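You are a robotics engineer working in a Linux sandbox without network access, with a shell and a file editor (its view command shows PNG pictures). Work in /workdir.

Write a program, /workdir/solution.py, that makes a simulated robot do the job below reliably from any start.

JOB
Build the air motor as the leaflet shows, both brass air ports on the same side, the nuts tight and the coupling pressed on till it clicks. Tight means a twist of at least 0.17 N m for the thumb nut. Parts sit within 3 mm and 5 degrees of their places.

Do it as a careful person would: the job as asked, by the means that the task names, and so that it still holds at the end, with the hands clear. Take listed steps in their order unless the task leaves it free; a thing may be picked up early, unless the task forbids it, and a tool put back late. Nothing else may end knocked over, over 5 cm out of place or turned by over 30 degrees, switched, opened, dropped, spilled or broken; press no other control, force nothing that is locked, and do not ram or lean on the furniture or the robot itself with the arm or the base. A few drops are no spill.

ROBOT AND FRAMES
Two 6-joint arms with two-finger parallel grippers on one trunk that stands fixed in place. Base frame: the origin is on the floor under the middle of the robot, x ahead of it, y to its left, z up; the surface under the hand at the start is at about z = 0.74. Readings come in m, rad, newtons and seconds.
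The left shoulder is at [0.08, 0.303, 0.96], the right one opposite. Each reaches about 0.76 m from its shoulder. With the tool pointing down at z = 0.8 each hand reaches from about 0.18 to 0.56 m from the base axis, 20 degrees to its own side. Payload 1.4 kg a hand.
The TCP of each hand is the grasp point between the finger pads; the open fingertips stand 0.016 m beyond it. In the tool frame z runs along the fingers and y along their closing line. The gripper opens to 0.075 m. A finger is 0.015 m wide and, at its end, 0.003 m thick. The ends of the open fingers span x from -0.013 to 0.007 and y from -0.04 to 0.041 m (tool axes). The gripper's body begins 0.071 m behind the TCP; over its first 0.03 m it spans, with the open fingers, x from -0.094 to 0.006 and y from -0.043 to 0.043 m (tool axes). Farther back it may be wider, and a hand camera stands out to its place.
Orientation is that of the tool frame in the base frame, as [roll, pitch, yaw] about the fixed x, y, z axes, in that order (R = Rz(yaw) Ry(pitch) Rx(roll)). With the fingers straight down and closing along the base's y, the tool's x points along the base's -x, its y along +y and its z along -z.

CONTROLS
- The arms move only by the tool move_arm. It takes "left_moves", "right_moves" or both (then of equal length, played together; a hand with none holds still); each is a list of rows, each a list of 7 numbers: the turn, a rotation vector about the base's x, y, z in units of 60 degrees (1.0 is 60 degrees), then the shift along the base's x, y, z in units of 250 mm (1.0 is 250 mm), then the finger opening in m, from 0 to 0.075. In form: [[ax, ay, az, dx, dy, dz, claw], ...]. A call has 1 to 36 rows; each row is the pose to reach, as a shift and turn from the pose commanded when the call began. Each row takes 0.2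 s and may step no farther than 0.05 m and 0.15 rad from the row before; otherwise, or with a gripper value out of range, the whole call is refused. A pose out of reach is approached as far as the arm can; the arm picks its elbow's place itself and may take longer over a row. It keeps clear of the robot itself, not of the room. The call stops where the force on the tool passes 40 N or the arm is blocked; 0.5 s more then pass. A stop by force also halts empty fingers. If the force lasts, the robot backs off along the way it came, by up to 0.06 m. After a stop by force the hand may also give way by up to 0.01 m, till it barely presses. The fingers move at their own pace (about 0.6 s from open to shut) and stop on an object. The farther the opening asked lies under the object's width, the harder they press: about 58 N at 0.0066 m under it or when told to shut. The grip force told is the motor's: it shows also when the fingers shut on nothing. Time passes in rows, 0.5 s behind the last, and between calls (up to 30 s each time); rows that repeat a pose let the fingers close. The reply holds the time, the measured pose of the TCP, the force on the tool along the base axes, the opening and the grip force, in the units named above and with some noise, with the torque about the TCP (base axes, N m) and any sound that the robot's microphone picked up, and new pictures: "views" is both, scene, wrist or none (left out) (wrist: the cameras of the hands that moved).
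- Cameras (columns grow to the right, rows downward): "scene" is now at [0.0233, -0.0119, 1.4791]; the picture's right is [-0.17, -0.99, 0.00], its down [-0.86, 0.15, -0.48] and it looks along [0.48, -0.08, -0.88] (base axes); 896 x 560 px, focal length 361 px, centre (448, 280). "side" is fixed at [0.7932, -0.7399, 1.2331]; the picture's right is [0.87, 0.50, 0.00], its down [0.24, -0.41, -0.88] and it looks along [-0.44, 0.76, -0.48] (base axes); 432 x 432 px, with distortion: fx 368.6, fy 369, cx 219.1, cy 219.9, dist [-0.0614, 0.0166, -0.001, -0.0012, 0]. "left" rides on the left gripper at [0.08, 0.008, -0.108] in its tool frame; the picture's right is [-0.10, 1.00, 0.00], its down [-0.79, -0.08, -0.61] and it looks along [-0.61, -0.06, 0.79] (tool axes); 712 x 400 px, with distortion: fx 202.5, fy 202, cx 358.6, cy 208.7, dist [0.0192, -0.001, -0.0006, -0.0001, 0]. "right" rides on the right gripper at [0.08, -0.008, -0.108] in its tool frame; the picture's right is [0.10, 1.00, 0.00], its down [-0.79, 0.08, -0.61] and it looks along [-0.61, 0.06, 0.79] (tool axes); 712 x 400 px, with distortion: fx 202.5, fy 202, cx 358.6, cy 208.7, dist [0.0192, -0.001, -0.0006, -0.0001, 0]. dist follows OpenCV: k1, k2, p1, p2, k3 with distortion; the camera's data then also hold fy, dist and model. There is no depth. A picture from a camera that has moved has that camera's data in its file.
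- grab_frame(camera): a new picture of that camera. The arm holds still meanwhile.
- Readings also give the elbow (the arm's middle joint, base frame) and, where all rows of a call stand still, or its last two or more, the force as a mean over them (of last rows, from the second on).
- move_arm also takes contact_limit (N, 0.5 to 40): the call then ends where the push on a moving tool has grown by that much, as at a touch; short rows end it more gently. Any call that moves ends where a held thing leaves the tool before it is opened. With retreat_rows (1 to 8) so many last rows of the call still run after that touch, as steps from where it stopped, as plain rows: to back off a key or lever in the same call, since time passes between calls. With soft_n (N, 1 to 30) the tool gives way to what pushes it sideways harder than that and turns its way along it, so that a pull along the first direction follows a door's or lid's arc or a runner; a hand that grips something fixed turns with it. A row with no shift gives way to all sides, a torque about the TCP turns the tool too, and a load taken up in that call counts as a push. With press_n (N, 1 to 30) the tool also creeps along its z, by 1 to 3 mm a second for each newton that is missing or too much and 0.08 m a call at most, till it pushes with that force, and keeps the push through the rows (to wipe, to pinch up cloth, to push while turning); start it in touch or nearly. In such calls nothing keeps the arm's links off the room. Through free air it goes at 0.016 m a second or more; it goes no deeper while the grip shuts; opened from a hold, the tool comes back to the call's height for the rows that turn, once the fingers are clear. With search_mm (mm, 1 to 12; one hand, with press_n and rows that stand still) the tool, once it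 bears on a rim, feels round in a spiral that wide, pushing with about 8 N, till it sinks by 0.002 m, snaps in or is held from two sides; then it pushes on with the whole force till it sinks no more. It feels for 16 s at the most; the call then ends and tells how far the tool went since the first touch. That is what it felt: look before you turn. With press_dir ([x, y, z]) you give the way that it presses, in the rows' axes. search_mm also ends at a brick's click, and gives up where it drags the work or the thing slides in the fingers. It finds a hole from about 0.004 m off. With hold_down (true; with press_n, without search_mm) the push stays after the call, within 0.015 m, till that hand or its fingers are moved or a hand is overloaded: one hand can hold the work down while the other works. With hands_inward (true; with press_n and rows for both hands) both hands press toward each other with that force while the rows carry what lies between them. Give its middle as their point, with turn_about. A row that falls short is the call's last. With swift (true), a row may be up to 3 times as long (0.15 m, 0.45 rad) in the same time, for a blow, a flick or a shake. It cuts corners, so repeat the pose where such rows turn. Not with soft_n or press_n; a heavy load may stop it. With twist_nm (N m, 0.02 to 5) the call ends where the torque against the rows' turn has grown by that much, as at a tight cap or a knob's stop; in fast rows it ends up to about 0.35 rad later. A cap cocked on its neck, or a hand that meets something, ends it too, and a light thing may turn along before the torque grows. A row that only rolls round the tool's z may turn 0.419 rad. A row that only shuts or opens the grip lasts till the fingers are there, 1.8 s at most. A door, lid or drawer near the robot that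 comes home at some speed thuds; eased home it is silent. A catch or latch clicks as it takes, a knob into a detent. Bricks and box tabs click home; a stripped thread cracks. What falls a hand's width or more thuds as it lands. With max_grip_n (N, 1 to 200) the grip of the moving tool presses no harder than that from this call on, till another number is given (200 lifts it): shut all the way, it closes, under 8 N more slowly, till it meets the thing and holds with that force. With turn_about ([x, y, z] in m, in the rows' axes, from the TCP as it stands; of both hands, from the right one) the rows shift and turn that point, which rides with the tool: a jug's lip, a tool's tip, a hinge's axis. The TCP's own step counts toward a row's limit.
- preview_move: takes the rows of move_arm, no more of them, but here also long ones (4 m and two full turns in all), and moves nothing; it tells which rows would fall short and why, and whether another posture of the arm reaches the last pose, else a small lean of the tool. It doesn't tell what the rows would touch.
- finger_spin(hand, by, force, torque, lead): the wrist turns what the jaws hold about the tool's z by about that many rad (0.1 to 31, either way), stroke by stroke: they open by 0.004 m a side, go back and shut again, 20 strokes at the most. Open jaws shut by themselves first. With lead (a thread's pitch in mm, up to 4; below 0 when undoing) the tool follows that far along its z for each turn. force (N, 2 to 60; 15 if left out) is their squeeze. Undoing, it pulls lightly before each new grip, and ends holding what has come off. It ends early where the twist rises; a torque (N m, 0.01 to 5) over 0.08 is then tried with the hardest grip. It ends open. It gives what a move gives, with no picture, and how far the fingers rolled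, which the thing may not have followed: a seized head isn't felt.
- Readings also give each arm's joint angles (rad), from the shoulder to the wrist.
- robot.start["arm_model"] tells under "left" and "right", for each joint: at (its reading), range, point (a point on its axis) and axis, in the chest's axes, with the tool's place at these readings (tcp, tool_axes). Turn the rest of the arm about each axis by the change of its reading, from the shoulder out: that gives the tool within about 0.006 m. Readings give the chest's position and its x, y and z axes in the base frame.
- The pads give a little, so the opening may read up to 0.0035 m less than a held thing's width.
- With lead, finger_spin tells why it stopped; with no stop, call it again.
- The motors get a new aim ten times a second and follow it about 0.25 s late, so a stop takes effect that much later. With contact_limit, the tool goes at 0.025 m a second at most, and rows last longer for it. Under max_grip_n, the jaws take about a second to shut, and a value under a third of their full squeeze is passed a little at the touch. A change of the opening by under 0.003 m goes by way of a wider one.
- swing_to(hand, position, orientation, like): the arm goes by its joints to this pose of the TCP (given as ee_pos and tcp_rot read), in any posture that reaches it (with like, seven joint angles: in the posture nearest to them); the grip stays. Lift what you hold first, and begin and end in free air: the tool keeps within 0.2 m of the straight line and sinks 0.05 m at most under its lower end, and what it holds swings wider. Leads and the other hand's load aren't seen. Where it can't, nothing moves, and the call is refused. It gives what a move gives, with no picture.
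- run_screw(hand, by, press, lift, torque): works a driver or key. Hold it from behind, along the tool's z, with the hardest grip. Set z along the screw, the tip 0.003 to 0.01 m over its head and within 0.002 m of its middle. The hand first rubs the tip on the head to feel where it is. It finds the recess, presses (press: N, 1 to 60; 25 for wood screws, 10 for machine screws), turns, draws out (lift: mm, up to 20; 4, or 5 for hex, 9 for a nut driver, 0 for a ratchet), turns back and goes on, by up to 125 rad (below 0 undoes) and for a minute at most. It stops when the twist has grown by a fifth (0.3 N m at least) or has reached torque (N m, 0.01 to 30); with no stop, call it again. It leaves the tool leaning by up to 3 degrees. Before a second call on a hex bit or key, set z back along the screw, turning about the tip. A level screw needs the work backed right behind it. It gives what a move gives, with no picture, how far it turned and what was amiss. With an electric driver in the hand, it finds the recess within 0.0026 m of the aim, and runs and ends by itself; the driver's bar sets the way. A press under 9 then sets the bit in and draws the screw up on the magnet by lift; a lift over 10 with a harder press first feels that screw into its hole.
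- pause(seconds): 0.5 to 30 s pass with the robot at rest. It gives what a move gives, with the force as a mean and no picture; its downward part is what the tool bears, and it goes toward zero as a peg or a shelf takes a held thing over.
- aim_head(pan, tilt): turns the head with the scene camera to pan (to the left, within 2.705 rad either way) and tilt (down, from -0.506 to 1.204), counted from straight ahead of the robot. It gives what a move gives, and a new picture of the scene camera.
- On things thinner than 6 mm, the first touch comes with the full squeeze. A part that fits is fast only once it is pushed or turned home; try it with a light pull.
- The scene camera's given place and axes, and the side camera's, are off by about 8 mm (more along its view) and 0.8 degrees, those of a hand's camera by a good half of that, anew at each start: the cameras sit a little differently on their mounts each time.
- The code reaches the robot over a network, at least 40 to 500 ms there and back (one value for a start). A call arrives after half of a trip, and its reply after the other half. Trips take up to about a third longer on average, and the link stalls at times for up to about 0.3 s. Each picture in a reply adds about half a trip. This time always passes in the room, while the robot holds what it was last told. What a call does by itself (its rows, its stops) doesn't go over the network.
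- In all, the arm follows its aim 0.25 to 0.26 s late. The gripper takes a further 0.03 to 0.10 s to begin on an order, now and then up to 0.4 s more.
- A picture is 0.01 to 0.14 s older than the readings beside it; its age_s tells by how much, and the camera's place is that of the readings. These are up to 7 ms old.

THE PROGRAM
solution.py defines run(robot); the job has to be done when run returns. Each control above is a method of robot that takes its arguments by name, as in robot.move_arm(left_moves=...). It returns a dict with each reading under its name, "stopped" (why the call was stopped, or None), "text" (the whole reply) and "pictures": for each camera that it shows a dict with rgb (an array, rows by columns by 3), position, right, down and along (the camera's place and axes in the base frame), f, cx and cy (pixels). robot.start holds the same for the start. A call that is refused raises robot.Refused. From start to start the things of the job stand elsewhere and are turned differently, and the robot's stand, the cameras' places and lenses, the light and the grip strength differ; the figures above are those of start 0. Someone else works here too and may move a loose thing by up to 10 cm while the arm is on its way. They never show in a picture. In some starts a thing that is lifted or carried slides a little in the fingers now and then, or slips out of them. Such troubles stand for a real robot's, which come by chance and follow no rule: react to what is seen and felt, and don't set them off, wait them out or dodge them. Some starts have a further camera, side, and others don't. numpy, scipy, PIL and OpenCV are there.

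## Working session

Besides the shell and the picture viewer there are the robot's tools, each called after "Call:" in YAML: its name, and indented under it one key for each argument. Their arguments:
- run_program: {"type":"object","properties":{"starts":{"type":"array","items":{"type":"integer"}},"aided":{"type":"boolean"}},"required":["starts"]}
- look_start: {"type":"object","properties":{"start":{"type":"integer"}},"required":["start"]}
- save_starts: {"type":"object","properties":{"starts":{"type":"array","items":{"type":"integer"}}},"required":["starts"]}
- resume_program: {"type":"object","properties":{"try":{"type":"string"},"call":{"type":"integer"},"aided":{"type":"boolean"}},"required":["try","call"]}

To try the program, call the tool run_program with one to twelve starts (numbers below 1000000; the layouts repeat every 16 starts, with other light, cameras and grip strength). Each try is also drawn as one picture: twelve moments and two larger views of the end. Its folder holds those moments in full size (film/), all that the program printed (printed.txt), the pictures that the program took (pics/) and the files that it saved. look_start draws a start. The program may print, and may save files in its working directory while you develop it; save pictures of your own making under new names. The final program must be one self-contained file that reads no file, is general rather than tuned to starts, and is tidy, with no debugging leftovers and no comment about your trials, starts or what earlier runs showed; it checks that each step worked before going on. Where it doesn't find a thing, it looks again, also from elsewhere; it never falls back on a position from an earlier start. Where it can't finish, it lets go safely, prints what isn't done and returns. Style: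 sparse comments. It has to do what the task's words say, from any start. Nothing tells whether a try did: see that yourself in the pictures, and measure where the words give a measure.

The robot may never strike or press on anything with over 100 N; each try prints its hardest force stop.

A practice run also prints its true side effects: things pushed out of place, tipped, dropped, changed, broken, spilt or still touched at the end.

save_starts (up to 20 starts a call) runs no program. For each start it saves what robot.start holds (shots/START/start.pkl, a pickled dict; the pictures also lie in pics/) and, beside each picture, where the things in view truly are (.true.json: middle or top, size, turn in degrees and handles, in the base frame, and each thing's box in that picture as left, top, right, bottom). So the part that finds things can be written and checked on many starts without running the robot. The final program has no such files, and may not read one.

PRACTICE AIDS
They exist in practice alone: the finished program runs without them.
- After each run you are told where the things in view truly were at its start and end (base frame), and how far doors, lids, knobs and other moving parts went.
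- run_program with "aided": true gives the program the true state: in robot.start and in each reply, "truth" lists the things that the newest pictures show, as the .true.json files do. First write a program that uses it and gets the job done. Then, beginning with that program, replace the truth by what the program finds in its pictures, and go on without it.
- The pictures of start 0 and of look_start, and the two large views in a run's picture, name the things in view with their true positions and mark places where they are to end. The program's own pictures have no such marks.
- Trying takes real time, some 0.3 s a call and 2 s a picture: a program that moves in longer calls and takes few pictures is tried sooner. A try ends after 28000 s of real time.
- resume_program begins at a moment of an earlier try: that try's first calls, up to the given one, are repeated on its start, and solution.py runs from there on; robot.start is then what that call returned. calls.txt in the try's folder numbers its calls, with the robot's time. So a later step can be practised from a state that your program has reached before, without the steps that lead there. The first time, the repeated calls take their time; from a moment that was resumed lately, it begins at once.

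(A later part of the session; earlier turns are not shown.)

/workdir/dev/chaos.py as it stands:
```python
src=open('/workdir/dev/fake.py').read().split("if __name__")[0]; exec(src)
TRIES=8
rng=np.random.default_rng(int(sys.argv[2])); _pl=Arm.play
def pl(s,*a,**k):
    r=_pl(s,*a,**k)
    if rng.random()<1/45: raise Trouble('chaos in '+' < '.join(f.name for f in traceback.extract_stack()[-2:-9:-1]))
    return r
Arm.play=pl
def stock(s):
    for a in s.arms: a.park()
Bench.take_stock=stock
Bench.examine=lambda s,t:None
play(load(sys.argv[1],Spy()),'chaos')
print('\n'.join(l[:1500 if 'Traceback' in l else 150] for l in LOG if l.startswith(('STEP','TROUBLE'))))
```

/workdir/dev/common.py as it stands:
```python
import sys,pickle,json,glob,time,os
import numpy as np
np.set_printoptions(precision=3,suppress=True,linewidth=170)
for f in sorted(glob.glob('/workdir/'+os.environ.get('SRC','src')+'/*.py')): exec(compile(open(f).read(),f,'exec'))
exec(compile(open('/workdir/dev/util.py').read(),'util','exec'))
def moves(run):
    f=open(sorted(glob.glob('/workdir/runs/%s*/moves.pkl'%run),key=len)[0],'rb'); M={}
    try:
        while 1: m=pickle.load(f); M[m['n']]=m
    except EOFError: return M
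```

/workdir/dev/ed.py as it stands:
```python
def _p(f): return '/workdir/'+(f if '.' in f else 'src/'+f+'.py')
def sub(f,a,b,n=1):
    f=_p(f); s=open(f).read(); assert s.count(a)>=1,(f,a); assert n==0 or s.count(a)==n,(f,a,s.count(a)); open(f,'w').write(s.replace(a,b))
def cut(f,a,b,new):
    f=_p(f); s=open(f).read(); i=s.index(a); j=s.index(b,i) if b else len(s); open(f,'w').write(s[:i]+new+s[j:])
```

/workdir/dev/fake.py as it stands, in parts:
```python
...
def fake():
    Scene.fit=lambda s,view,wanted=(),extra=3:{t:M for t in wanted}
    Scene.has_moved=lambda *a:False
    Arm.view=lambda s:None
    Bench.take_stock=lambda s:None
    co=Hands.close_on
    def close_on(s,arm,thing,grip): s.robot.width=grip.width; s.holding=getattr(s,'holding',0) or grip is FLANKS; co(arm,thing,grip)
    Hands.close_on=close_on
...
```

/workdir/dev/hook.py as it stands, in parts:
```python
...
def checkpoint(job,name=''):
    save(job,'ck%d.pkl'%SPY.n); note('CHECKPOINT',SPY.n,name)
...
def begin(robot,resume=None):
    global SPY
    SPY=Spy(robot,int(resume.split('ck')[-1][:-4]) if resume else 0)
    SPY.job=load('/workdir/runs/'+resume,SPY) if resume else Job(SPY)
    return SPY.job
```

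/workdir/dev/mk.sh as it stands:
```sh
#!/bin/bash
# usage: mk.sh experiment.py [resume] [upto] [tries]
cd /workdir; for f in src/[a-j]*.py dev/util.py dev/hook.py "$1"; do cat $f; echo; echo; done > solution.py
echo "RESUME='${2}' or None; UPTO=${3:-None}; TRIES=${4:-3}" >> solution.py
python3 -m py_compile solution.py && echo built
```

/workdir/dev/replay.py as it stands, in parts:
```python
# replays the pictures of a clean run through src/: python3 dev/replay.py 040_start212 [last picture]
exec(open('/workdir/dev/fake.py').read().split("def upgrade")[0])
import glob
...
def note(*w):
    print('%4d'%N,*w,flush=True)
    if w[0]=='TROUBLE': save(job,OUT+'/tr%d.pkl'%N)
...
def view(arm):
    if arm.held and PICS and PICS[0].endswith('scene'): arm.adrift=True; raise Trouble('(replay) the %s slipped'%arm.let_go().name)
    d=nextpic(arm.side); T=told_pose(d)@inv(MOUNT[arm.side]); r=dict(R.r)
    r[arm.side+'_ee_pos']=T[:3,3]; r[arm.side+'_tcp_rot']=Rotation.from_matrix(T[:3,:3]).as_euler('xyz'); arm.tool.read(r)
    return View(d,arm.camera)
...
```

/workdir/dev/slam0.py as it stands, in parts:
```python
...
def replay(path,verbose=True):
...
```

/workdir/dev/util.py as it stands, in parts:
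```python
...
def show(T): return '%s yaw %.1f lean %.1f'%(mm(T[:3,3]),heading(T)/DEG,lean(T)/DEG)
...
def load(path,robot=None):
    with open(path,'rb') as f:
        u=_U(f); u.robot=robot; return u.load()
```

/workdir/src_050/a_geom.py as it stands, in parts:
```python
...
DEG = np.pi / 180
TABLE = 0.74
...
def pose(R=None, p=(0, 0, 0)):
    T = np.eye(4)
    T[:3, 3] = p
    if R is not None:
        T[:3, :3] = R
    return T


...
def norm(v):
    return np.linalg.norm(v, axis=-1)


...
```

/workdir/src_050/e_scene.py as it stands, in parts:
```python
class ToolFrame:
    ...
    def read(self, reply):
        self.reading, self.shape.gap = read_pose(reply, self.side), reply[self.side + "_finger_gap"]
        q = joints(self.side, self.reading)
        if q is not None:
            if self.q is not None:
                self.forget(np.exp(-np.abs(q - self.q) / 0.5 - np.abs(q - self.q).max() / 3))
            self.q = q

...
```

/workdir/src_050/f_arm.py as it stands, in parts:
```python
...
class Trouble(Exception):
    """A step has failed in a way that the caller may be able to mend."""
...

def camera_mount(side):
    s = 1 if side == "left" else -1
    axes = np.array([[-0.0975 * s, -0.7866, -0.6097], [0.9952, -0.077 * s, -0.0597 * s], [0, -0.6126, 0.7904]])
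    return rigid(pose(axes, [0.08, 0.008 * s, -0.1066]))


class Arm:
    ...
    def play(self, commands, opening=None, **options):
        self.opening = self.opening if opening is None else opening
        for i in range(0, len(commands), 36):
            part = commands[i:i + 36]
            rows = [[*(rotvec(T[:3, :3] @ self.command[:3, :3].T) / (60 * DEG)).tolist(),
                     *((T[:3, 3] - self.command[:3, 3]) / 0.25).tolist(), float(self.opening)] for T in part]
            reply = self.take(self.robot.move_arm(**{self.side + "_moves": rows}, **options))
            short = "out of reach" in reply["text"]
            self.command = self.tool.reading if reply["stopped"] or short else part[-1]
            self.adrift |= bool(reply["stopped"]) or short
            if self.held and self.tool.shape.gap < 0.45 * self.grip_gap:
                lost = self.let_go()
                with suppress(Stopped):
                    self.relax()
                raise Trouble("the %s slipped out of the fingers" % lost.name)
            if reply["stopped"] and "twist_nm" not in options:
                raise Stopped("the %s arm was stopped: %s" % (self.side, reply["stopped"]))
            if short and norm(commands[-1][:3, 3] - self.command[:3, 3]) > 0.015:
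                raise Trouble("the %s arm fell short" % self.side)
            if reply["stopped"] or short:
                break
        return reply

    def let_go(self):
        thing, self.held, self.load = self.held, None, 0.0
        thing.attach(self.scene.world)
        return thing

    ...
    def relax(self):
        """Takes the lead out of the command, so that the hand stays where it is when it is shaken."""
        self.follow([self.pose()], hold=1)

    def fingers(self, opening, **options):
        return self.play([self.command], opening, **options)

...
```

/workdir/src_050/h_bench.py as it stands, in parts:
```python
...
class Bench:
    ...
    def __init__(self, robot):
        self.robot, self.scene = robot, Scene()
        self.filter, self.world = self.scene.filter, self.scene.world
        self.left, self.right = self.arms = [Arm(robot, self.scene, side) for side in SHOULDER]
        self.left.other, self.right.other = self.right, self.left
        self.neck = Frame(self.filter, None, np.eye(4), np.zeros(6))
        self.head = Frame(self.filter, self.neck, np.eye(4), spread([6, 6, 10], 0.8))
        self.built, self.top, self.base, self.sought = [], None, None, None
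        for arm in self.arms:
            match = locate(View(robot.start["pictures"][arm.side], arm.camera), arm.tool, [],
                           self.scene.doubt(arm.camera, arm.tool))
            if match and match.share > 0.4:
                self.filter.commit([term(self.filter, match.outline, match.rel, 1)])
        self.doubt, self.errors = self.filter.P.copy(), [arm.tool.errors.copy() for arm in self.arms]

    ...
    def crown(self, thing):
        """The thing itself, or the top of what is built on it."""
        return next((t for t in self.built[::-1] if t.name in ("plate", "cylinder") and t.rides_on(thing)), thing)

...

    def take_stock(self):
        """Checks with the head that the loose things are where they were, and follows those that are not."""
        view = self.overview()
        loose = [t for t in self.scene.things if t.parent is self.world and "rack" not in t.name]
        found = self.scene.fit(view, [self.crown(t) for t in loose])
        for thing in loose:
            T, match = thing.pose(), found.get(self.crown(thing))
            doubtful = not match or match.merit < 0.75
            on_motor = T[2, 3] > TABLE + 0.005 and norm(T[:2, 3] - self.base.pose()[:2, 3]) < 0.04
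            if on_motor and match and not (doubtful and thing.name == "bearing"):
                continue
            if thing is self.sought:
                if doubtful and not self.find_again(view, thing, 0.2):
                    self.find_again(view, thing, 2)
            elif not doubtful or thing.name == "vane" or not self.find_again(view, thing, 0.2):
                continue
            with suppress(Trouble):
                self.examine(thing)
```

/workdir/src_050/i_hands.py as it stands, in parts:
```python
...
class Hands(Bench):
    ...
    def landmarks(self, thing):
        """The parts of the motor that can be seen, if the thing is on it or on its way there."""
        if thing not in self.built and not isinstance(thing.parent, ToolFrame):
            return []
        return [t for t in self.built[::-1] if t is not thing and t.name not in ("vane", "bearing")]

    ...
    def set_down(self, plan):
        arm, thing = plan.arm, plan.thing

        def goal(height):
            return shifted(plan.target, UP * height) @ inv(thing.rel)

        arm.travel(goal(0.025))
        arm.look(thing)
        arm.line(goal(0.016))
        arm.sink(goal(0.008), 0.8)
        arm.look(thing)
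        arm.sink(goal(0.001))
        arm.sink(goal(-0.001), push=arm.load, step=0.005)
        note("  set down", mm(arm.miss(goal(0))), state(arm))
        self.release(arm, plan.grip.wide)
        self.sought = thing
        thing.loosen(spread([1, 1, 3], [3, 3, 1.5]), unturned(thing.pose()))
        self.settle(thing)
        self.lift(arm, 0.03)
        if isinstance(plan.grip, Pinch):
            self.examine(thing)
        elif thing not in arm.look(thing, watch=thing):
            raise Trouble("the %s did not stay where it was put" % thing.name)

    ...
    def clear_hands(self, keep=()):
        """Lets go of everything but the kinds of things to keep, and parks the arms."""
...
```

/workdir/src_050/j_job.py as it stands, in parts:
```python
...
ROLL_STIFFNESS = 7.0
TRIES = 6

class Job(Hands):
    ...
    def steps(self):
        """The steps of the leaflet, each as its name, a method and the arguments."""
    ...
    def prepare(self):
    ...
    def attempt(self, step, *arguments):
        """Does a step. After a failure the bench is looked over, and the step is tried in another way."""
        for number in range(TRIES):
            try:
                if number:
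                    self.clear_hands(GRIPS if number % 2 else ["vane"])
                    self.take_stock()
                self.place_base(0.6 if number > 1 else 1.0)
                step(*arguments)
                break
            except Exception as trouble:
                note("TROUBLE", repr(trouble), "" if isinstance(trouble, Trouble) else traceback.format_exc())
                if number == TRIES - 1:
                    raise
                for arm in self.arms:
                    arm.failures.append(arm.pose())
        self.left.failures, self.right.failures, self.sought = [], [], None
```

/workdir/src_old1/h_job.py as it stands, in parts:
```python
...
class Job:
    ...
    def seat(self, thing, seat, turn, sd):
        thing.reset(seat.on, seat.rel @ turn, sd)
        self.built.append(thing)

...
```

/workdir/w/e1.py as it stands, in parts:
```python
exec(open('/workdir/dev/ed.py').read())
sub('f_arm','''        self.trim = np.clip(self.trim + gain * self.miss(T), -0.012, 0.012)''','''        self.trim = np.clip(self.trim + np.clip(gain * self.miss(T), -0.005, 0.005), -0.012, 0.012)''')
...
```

```bash
cd /workdir; cat src/g_grasp.py; cat src/d_filter.py; grep -n "slipped" runs/0*/dev.log | cut -c1-160 | tail -40
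```

```text
# ---------------------------------------------------------------- choosing a grip

TILTS = np.array([0, 10, 20, 30, 38, 45, 50, 52.5, 55, 60, 62, 64, -15]) * DEG
AROUND = np.arange(-180, 180, 15) * DEG


class Grip:
    """Where a part is gripped: how low the fingertips reach on it, its width there, and from which headings."""

    def __init__(self, tip, width, turns=None, back=0.0, room=22, x=0.0):
        self.tip, self.width, self.back, self.x = tip * MM, width * MM, back * MM, x * MM
        self.turns = None if turns is None else np.array([t + k for t in turns for k in (0, 180)]) * DEG
        self.wide, self.narrow = min(0.075, self.width + room * MM), self.width + 0.008

    def tool(self, turn, tilt):
        """The tool's pose in the part's frame."""
        R = tool_axes(turn, tilt)
        pad = np.array([4 * MM * np.clip(tilt / (20 * DEG), -1, 1), 0, 0.016])
        return pose(R, rz(turn) @ [-self.back, 0, 0] + [self.x, 0, self.tip] - R @ pad)

    def holds(self, tilts):
        """Pairs of a cost and the tool's poses on the part that have it."""
        turns = AROUND if self.turns is None else self.turns
        return [(1.5 * tilt ** 2 + 0.3 * (tilt < 0), [self.tool(a, tilt) for a in turns])
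                for tilt in TILTS if tilts[0] - 0.1 < tilt / DEG < tilts[1] + 0.1]


class Pinch(Grip):
    """A grip on a fallen part, at a place on its axis and at the given angles between the fingers and that axis."""

    def __init__(self, place, width, turns, angles):
        super().__init__(place - 4, width, turns)
        self.angles = np.array(angles) * DEG

    def holds(self, tilts):
        ways = [tool_axes(turn + np.pi * (a < 0), a) for turn in self.turns for a in self.angles]
        return [(0.0, [pose(R, UP * (self.tip + 0.004) - 0.0105 * R[:, 2]) for R in ways])]


GRIPS = {"base": [Grip(5, 54, (-33, 33)), Grip(8, 54, (-33, 33))],
         "cylinder": [Grip(16, 54, (-33, 33))],
         "plate": [Grip(2.5, 54, (-30, 0, 30)), Grip(6, 54, (-30, 0, 30))],
         "rotor": [Grip(55, 10, range(0, 180, 15), room=36)],
         "bearing": [Grip(4.5, 26)],
         "nut": [Grip(16, 24)],
         "vane": [Grip(28, 3, (0,), 3), Grip(31, 3, (0,), 3.5), Grip(31.5, 3, (-7, 7), 3.5)],
         "coupling": [Grip(10, 22), Grip(16.5, 22, back=-1), Grip(26.5, 15, back=-1.5)]}
SHAFT, FLANKS, NUT = Grip(63, 10, range(0, 180, 15)), Grip(44, 55.5, (-8, 0, 8), -1), Grip(18, 24, room=11)
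# Grips for a part whose flanks are out of reach: by a stud, or by one end with a finger in the middle hole.
ENDS = {"base": [Grip(52, 6, range(0, 180, 30), x=x) for x in STUDS],
        "cylinder": [Grip(32, 20.5, turns, room=16, x=x) for turns in ([90], [75, 105]) for x in (-30, 30)],
        "plate": [Grip(9.5, 28, turns, room=16, x=x) for turns in ([90], [75, 105]) for x in (-26, 26)]}
PINCHES = {"nut": (20, 24, [0]), "coupling": (13, 22, [0]), "rotor": (33, 36, [0]), "cylinder": (25, 54, [-34, 34])}
SHANK = Pinch(5, 14, [0], (-124, -130, -136, 138, 143))
WEIGHTS = {"base": 4.0, "cylinder": 1.7, "plate": 2.5, "rotor": 2.5, "bearing": 0.2, "vane": 0.0,
           "nut": 0.4, "coupling": 0.3}


def strain(arm, T, gaps, points, rise, least=0.0025):
    """The cost of coming down to T from rise above it; infinite where that cannot be done."""
    room = arm.reach(T)
    if room < 0.03:
        return np.inf
    room = min(room, arm.reach(arm.above(T, rise)))
    if room < 0.03 or arm.reach(shifted(T, 0.004 * arm.outward(T))) < 0:
        return np.inf
    floor = min(apply(T, p)[:, 2].min() for p in Gripper.BODY) - TABLE - 0.002
    P, q = apply(inv(T), points), arm.tool.joints_for(T)[0]
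    free = min(floor, *(Gripper.distance(P - h * T[2, :3], gap) for h in (0, 0.012, 0.03) for gap in gaps))
    if free < least:
        return np.inf
    failed = sum(norm(d[:3]) < 0.08 and norm(d[3:]) < 0.35 for d in (twist(T, U) for U in arm.failures))
    stretched = 2 * ramp(q[2], 52 * DEG, 26 * DEG) + 3 * ramp(q[2], 36 * DEG, 26 * DEG)
    return 0.04 / room + stretched + failed + (floor < 0.007) + 0.003 / (free - least + 0.001) + 0.1 * abs(q[5])


class Plan:
    """Which arm takes which thing, the tool's pose on the thing, and the thing's pose at the end."""

    def __init__(self, cost, arm, thing, grip, hold, target):
        self.cost, self.arm, self.thing, self.grip, self.hold, self.target = cost, arm, thing, grip, hold, target


def spun(targets, turns=AROUND):
    return [T @ pose(rz(a)) for T in targets for a in turns]


def best_end(arm, grip, ends, points, rise):
    """The cheapest of the tool poses at which a part might be left, as (cost, pose)."""
    return min(((strain(arm, T, (grip.width, grip.narrow), points, rise, -0.001), T) for T in ends), key=lambda e: e[0])


def plan_carry(scene, arms, thing, targets, rise, tilts=(-15, 60), grips=None, headings=AROUND, sweep=0.0, here=None):
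    """The best way to take a thing, unless it is held already, and bring it down to one of the targets; or None."""
    here, best = thing.pose() if here is None else here, None
    points = [scene.cloud(T[:3, 3], 0.3, thing) for T in (here, targets[0])]
    for arm in arms:
        if arm.held is thing:
            fixed = thing.shape.period or lying(targets[0])
            turns = [0] if fixed else np.subtract(headings, heading(inv(thing.rel)) + np.pi)
            cost, end = best_end(arm, arm.grip, [T @ inv(thing.rel) for T in spun(targets, turns)], points[1], rise)
            return Plan(cost, arm, thing, arm.grip, inv(thing.rel), end @ thing.rel) if cost < np.inf else None
    skin = np.vstack([apply(inv(thing.pose()) @ t.pose(), t.shape.skin) for t in scene.things if t.rides_on(thing)])
    for grip in grips or GRIPS[thing.name]:
        own = skin[skin[:, 2] > grip.tip + 0.03]
        for base, holds in grip.holds(tilts):
            for arm in (a for a in arms if not a.held and (not best or best.cost > base + 0.4)):
                end = None
                for hold in holds:
                    cost = base + strain(arm, here @ hold, [grip.wide], points[0], 0.025)
                    if cost == np.inf or Gripper.distance(apply(inv(hold), own), grip.wide, False) < 0.001:
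                        continue
                    if end is None or grip.turns is not None:
                        turns = np.subtract(headings, heading(hold) + np.pi) if grip.turns is None else [0]
                        more, end = best_end(arm, grip, [T @ hold for T in spun(targets, turns)], points[1], rise)
                    if sweep and more < np.inf:
                        more += max(strain(arm, here @ pose(rz(a)) @ hold, [grip.width], points[0], rise)
                                    for a in np.linspace(0, sweep, 6)[1:-1])
                    if cost + more < (best.cost if best else np.inf):
                        best = Plan(cost + more, arm, thing, grip, hold, end @ inv(hold))
        if best:
            break
    return best
# ---------------------------------------------------------------- the filter

class Filter:
    """Covariance P over all unknowns; x is the correction that is not yet taken into them."""

    def __init__(self):
        self.x, self.P, self.frames = np.zeros(0), np.zeros((0, 0)), []

    def add(self, frame, sd):
        n = len(self.x)
        self.x = np.pad(self.x, (0, len(sd)))
        self.P = np.pad(self.P, (0, len(sd)))
        self.P[n:, n:] = np.diag(np.square(sd))
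        self.frames.append(frame)
        return slice(n, n + len(sd))

    def solve(self, terms):
        """Sets x from terms (A, H, z) with H A x = z, and returns the covariance that would follow."""
        if not terms:
            self.x[:] = 0
            return self.P
        A, z = np.vstack([t[0] for t in terms]), np.concatenate([t[2] for t in terms])
        HA = np.vstack([t[1] @ t[0] for t in terms])
        gain = self.P @ A.T @ np.linalg.inv(np.eye(len(z)) + HA @ self.P @ A.T)
        self.x = gain @ z
        P = self.P - gain @ HA @ self.P
        return (P + P.T) / 2

    def commit(self, terms):
        self.P = self.solve(terms)
        for frame in self.frames:
            frame.commit()
        self.x[:] = 0

    def between(self, a, b):
        """Pose of b in a's frame, and its change with the unknowns."""
        rel = inv(a.pose()) @ b.pose()
        return rel, b.jacobian() - adjoint(inv(rel)) @ a.jacobian()

    def constrain(self, a, b, error, sd):
        """Takes in that error(pose of b in a's frame) is zero, to within sd."""
        rel, A = self.between(a, b)
        e = np.atleast_1d(error(rel))
        D = np.array([np.atleast_1d(error(nudge(rel, d))) - e for d in np.eye(6) * 1e-6]).T / 1e-6
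        H = np.diag(1 / np.square(np.broadcast_to(sd, e.shape)))
        self.commit([(D @ A, H, -H @ e)])


class Frame:
    """An uncertain pose relative to a parent frame."""

    def __init__(self, filt, parent, rel, sd, shape=None, name=""):
        self.filter, self.parent, self.rel, self.shape, self.name = filt, parent, rel, shape, name
        self.i = filt.add(self, sd)

    def local(self):
        return nudge(self.rel, self.filter.x[self.i])

    def commit(self):
        self.rel = self.local()

    def pose(self):
        return self.local() if self.parent is None else self.parent.pose() @ self.local()

    def jacobian(self):
        J = np.zeros((6, len(self.filter.x)))
        if self.parent is not None:
            J = adjoint(inv(self.local())) @ self.parent.jacobian()
        J[:, self.i] += np.eye(6)
        return J

    def loosen(self, sd, axes=None):
        """Adds uncertainty, given in the body's own axes or in those of the world pose `axes`."""
        self.filter.P[self.i, self.i] += self.variance(sd, axes)

    def variance(self, sd, axes=None):
        A = np.eye(6) if axes is None else adjoint(inv(self.pose()) @ axes)
        return A @ np.diag(np.square(sd)) @ A.T

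    def turn(self, R, about=np.zeros(3)):
        T, P = pose(R, about - R @ about), self.filter.P
        A = adjoint(inv(T))
        P[self.i] = A @ P[self.i]
        P[:, self.i] = P[:, self.i] @ A.T
        self.rel = self.rel @ T

    def rides_on(self, other):
        return self is other or isinstance(self.parent, Frame) and self.parent.rides_on(other)

    def reset(self, parent, rel, sd):
        self.parent, self.rel = parent, rel
        self.filter.P[self.i] = self.filter.P[:, self.i] = 0
        self.loosen(sd)

    def attach(self, parent):
        """Hands the frame to another parent without moving it."""
        rel, A = self.filter.between(parent, self)
        P = self.filter.P
        P[self.i] = A @ P
        P[:, self.i] = P @ A.T
        self.parent, self.rel = parent, rel


def rigid(T):
    u, _, v = np.linalg.svd(T[:3, :3])
    return pose(u @ v, T[:3, 3])


def told_pose(picture):
    return rigid(pose(np.array([picture[k] for k in ("right", "down", "along")]).T, picture["position"]))


def read_pose(reply, side):
    return pose(Rotation.from_euler("xyz", reply[side + "_tcp_rot"]).as_matrix(), reply[side + "_ee_pos"])


runs/037_start36/dev.log:49:  48  125.2 TROUBLE Trouble('the base slipped out of the fingers') 
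runs/037_start36/dev.log:95: 130  298.4 TROUBLE Trouble('the cylinder slipped out of the fingers') 
runs/038_start50/dev.log:42:  63  150.0 TROUBLE Trouble('the base slipped out of the fingers') 
runs/038_start51/dev.log:259: 415  718.1 TROUBLE Trouble('the plate slipped out of the fingers') 
runs/038_start53/dev.log:270: 430  903.4 TROUBLE Trouble('the rotor slipped out of the fingers') 
runs/038_start55/dev.log:148: 234  459.9 TROUBLE Trouble('the rotor slipped out of the fingers') 
runs/038_start58/dev.log:235: 377  732.4 TROUBLE Trouble('the plate slipped out of the fingers') 
runs/039_start53/dev.log:31:  43  106.7 TROUBLE Trouble('the base slipped out of the fingers')
runs/039_start59/dev.log:93: 147  300.5 TROUBLE Trouble('the plate slipped out of the fingers') 
runs/039_start65/dev.log:106: 166  348.5 TROUBLE Trouble('the plate slipped out of the fingers') 
runs/039_start67/dev.log:130: 205  352.5 TROUBLE Trouble('the plate slipped out of the fingers') 
runs/039_start71/dev.log:93: 147  287.9 TROUBLE Trouble('the cylinder slipped out of the fingers') 
runs/039_start71/dev.log:136: 211  401.4 TROUBLE Trouble('the plate slipped out of the fingers') 
runs/039_start74/dev.log:33:  45  115.8 TROUBLE Trouble('the base slipped out of the fingers')
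runs/049_start90/dev.log:345: 553 1099.4 TROUBLE Trouble('the nut slipped out of the fingers') 
```

```bash
cd /workdir; python3 - <<'E'
exec(open('dev/ed.py').read())
sub('f_arm','''def camera_mount(side):''','''class Lost(Trouble):
    """A thing has left the fingers, or a hand's camera does not find it."""


def camera_mount(side):''')
sub('f_arm','raise Trouble("the %s slipped out','raise Lost("the %s slipped out')
sub('i_hands','''            if not (thing in found or thing is whole and len(set(found) & set(self.landmarks(thing))) > 1) \\
                    or norm(d[:3]) > most or norm(d[3:]) > 12 * DEG:
''','''            if not (thing in found or thing is whole and len(set(found) & set(self.landmarks(thing))) > 1):
                raise Lost("the %s is not to be seen" % thing.name)
            if norm(d[:3]) > most or norm(d[3:]) > 12 * DEG:
''')
sub('i_hands','raise Trouble("the %s did not stay','raise Lost("the %s did not stay')
sub('h_bench','''    def take_stock(self):
        """Checks with the head that the loose things are where they were, and follows those that are not."""
''','''    def take_stock(self, losses):
        """Checks with the head that the loose things are where they were, and follows those that are not.
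        The head is not believed about a thing that was lost once, or twice in a row if it is over the motor."""
''')
sub('h_bench','''            T, match = thing.pose(), found.get(self.crown(thing))
            doubtful = not match or match.merit < 0.75
            on_motor = T[2, 3] > TABLE + 0.005 and norm(T[:2, 3] - self.base.pose()[:2, 3]) < 0.04
''','''            offset = thing.pose()[:3, 3] - self.base.pose()[:3, 3]
            on_motor = offset[2] > 0.005 and norm(offset[:2]) < 0.04
            match = None if thing is self.sought and losses > on_motor else found.get(self.crown(thing))
            doubtful = not match or match.merit < 0.75
''')
sub('j_job','''        for number in range(TRIES):
            try:''','''        losses = 0
        for number in range(TRIES):
            try:''')
sub('j_job','self.take_stock()','self.take_stock(losses)')
sub('j_job','''                    raise
                for arm in self.arms:''','''                    raise
                losses = losses + 1 if isinstance(trouble, Lost) else 0
                for arm in self.arms:''')
sub('j_job','TRIES = 6','TRIES = 8')
sub('dev/fake.py','Bench.take_stock=lambda s:None','Bench.take_stock=lambda s,n:None')
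sub('dev/chaos.py','def stock(s):','def stock(s,n):')
sub('dev/replay.py',"raise Trouble('(replay)","raise Lost('(replay)")
E
python3 dev/replay.py 050_start223 2>&1 | sed -n '/^  78/,$p' | cut -c1-200 | head -20; for r in 038_start53:430 038_start55:234 049_start90:553 038_start51:415 038_start58:377; do echo == $r; grep -B4 "^ *${r#*:} .*slipped" runs/${r%:*}/dev.log | cut -c1-230; done
```

```text
  78   look l nut 0.92/0.88/1 base* 0.81/0.39/1 plat 0.92/0.94/0 vane 0.69/0.10/0  | dbas [0.4, -0.4, 0.2, -0.6, -0.1, 0.1] at [499.5, 44.9, 764.1]
  78 TROUBLE Lost('(replay) the base slipped') 
  88   look h cyli* 0.90/0.68/0 plat* 0.82/0.86/0 bear* 0.75/0.49/0 base* 0.63/0.66/5 bear* 0.77/0.36/0 nut* 0.76/0.69/0 coup* 0.88/0.40/0 roto* 0.78/0.43/0 nut* 0.80/0.59/0 vane 0.81/0.45/0 bear 0.88
  88   FOUND base [338.1, -1.8, 764.8] yaw 89.8 lean 0.2 -> [347.9, -2.3, 740.0] yaw 70.6 lean 0.1 1.22
  88   look h base* 0.88/0.74/0  | dbas [-0.0, 0.1, -0.0, 0.0, -0.0, -0.9] at [347.8, -2.3, 740.0]
  90 DIVERGED: skipped 090_left wanted right
  93 DIVERGED: skipped 093_left wanted right
  95 DIVERGED: skipped 095_scene wanted right
  97 DIVERGED: skipped 097_left wanted right
  99 DIVERGED: skipped 099_left wanted right
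 102 DIVERGED: skipped 102_scene wanted right
 104 DIVERGED: skipped 104_left wanted right
 106 DIVERGED: skipped 106_left wanted right
 109 DIVERGED: skipped 109_scene wanted right
 111 DIVERGED: skipped 111_left wanted right
 113 DIVERGED: skipped 113_left wanted right
 116 DIVERGED: skipped 116_scene wanted right
 118 DIVERGED: skipped 118_left wanted right
 120 DIVERGED: skipped 120_left wanted right
END no more pictures
== 038_start53:430
 424  893.2   look l 0.7s bear 0.89/0.39/0 nut 0.86/0.91/2 nut 0.87/0.90/1 roto* 0.78/0.56/1  | drot [0.0, 0.0, 0.0, -0.1, 0.0, 0.1] Ero[-2.7, 3.8, -0.1] z-7-42 t90
 428  898.9   look l 0.8s bear 0.80/0.40/1 roto* 0.81/0.57/2 nut 0.86/0.89/3 nut 0.89/0.88/0  | drot [0.0, -0.4, -0.5, -0.1, 0.0, 0.0] Ero[-2.6, 3.8, -0.1] z-7-42 t90
 428  898.9   at grip [0.3, 0.4, -0.1]
 429  901.5   closed rotor 0.0354
 430  903.4 TROUBLE Trouble('the rotor slipped out of the fingers') 
== 038_start55:234
 232  454.4   look l 1.2s bear 0.69/0.43/5 roto* 0.83/0.53/2 bear 0.85/0.63/1  | drot [-0.3, 0.4, -0.3, -0.0, 0.0, 0.0] Ero[2.9, -1.2, -0.1] z-7-43 t90
 232  454.4   at grip [-0.1, 0.7, 0.1]
 233  457.2   closed rotor 0.0353
 234  459.9   <move_arm> ['stopped in row 5 (left hand): the held thing left the tool; the commanded pose is now the measured one']
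 234  459.9 TROUBLE Trouble('the rotor slipped out of the fingers') 
== 049_start90:553
 550 1094.9   look l 0.4s nut* 0.80/0.87/3 vane 0.80/0.47/0  | dnut [0.4, 0.6, 0.2, -0.0, -0.1, 0.1] Enu[-0.2, -2.5, -0.0] z0-26
 550 1094.9   at grip [0.3, -0.3, -0.9]
 551 1097.0   closed nut 0.0228
 553 1099.4   <move_arm> ['stopped in row 1 (left hand): the held thing left the tool; the commanded pose is now the measured one']
 553 1099.4 TROUBLE Trouble('the nut slipped out of the fingers') 
== 038_start51:415
 413  713.4   look r 0.6s plat* 0.74/0.73/2  | dpla [-0.4, -0.2, 0.4, -0.1, 0.1, -0.0] Epl[1.0, -9.0, -0.0] z0-14 y-0
 413  713.4   at grip [1.6, 0.7, 0.3]
 414  715.7   closed plate 0.0538
 415  718.1   <move_arm> ['stopped in row 5 (right hand): the held thing left the tool; the commanded pose is now the measured one']
 415  718.1 TROUBLE Trouble('the plate slipped out of the fingers') 
== 038_start58:377
 375  726.7   look l 0.5s plat* 0.79/0.89/1 coup 0.79/0.58/1 vane 0.68/0.39/1  | dpla [0.2, -0.3, 0.1, -0.1, 0.0, 0.0] Epl[4.4, 3.4, -0.0] z0-14 y-1
 375  726.7   at grip [-0.1, -0.1, 0.6]
 376  729.8   closed plate 0.0533
 377  732.4   <move_arm> ['stopped in row 5 (left hand): the held thing left the tool; the commanded pose is now the measured one']
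 377  732.4 TROUBLE Trouble('the plate slipped out of the fingers') 
```

```bash
cd /workdir; cat > dev/drop2.py <<'E'
import traceback
PLAN={100:'bearing1 rotor bearing2 coupling',101:'cylinder plate nut',102:'rotor plate nut',103:'plate bearing2 coupling',104:'bearing2 nut coupling',105:'nut coupling',106:'vane',107:'bearing1 cylinder vane'}
DROPS=set()
_carry=Job.carry_to
def _dropcarry(job,seat):
    _carry(job,seat)
    key=seat.kind+(('1' if len(job.built)<2 else '2') if seat.kind=='bearing' else '')
    if key in DROPS:
        DROPS.remove(key); arm=seat.arm; note('DROP',key,show(seat.thing.pose()))
        arm.let_go(); arm.fingers(arm.grip.narrow); arm.relax()
        raise Lost('dropped')
Job.carry_to=_dropcarry
def run(robot):
    start=int(os.getcwd().split('start')[-1].split('/')[0]) if 'start' in os.getcwd() else -1
    if start<0:
        import glob
        for p in glob.glob('/workdir/shots/*/start.pkl'):
            s=pickle.load(open(p,'rb'))
            if np.allclose(s['pictures']['scene']['position'],robot.start['pictures']['scene']['position'],atol=2e-4): start=int(p.split('/')[-2])
    DROPS.update(PLAN.get(start,'').split()); print(start,DROPS)
    job=begin(robot,RESUME)
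    try:
        job.done=0; job.prepare(); job.todo=list(job.steps())
        if 'vane' in DROPS: job.todo=job.todo[:5]
        elif DROPS: job.todo=[s for s in job.todo if not any(w in s[0] for w in ('vane','running','tightening','nut 2'))]
        else: job.todo=job.todo[:3]
        checkpoint(job,'survey')
        for name,*step in job.todo:
            note('STEP',name)
            job.attempt(*step); job.done+=1; checkpoint(job,'after '+name); print('ok',name)
            if start in PLAN and not DROPS: break
        job.clear_hands(); note('DONE'); print('DONE')
    except Exception as e:
        note('FAILED',traceback.format_exc()); print('FAILED at',job.done,repr(e))
E
dev/mk.sh dev/drop2.py "" None 6
```

```text
built
```

Call:
save_starts:
  starts: [100,101,102,103,104,105,106,107]

```text
shots/100: start.pkl, pics/000_scene.true.json, pics/000_right.true.json, pics/000_left.true.json, pics/000_side.true.json
shots/101: start.pkl, pics/000_scene.true.json, pics/000_right.true.json, pics/000_left.true.json, pics/000_side.true.json
shots/102: start.pkl, pics/000_scene.true.json, pics/000_right.true.json, pics/000_left.true.json, pics/000_side.true.json
shots/103: start.pkl, pics/000_scene.true.json, pics/000_right.true.json, pics/000_left.true.json, pics/000_side.true.json
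shots/104: start.pkl, pics/000_scene.true.json, pics/000_right.true.json, pics/000_left.true.json, pics/000_side.true.json
shots/105: start.pkl, pics/000_scene.true.json, pics/000_right.true.json, pics/000_left.true.json, pics/000_side.true.json
shots/106: start.pkl, pics/000_scene.true.json, pics/000_right.true.json, pics/000_left.true.json, pics/000_side.true.json
shots/107: start.pkl, pics/000_scene.true.json, pics/000_right.true.json, pics/000_left.true.json, pics/000_side.true.json
```

```bash
cd /workdir; grep '^PLAN=' dev/drop2.py > dev/drop_plan.py; sed -i "s#^PLAN=.*#exec(open('/workdir/dev/drop_plan.py').read())#" dev/drop2.py; dev/mk.sh dev/drop2.py "" None 6
```

```text
built
```

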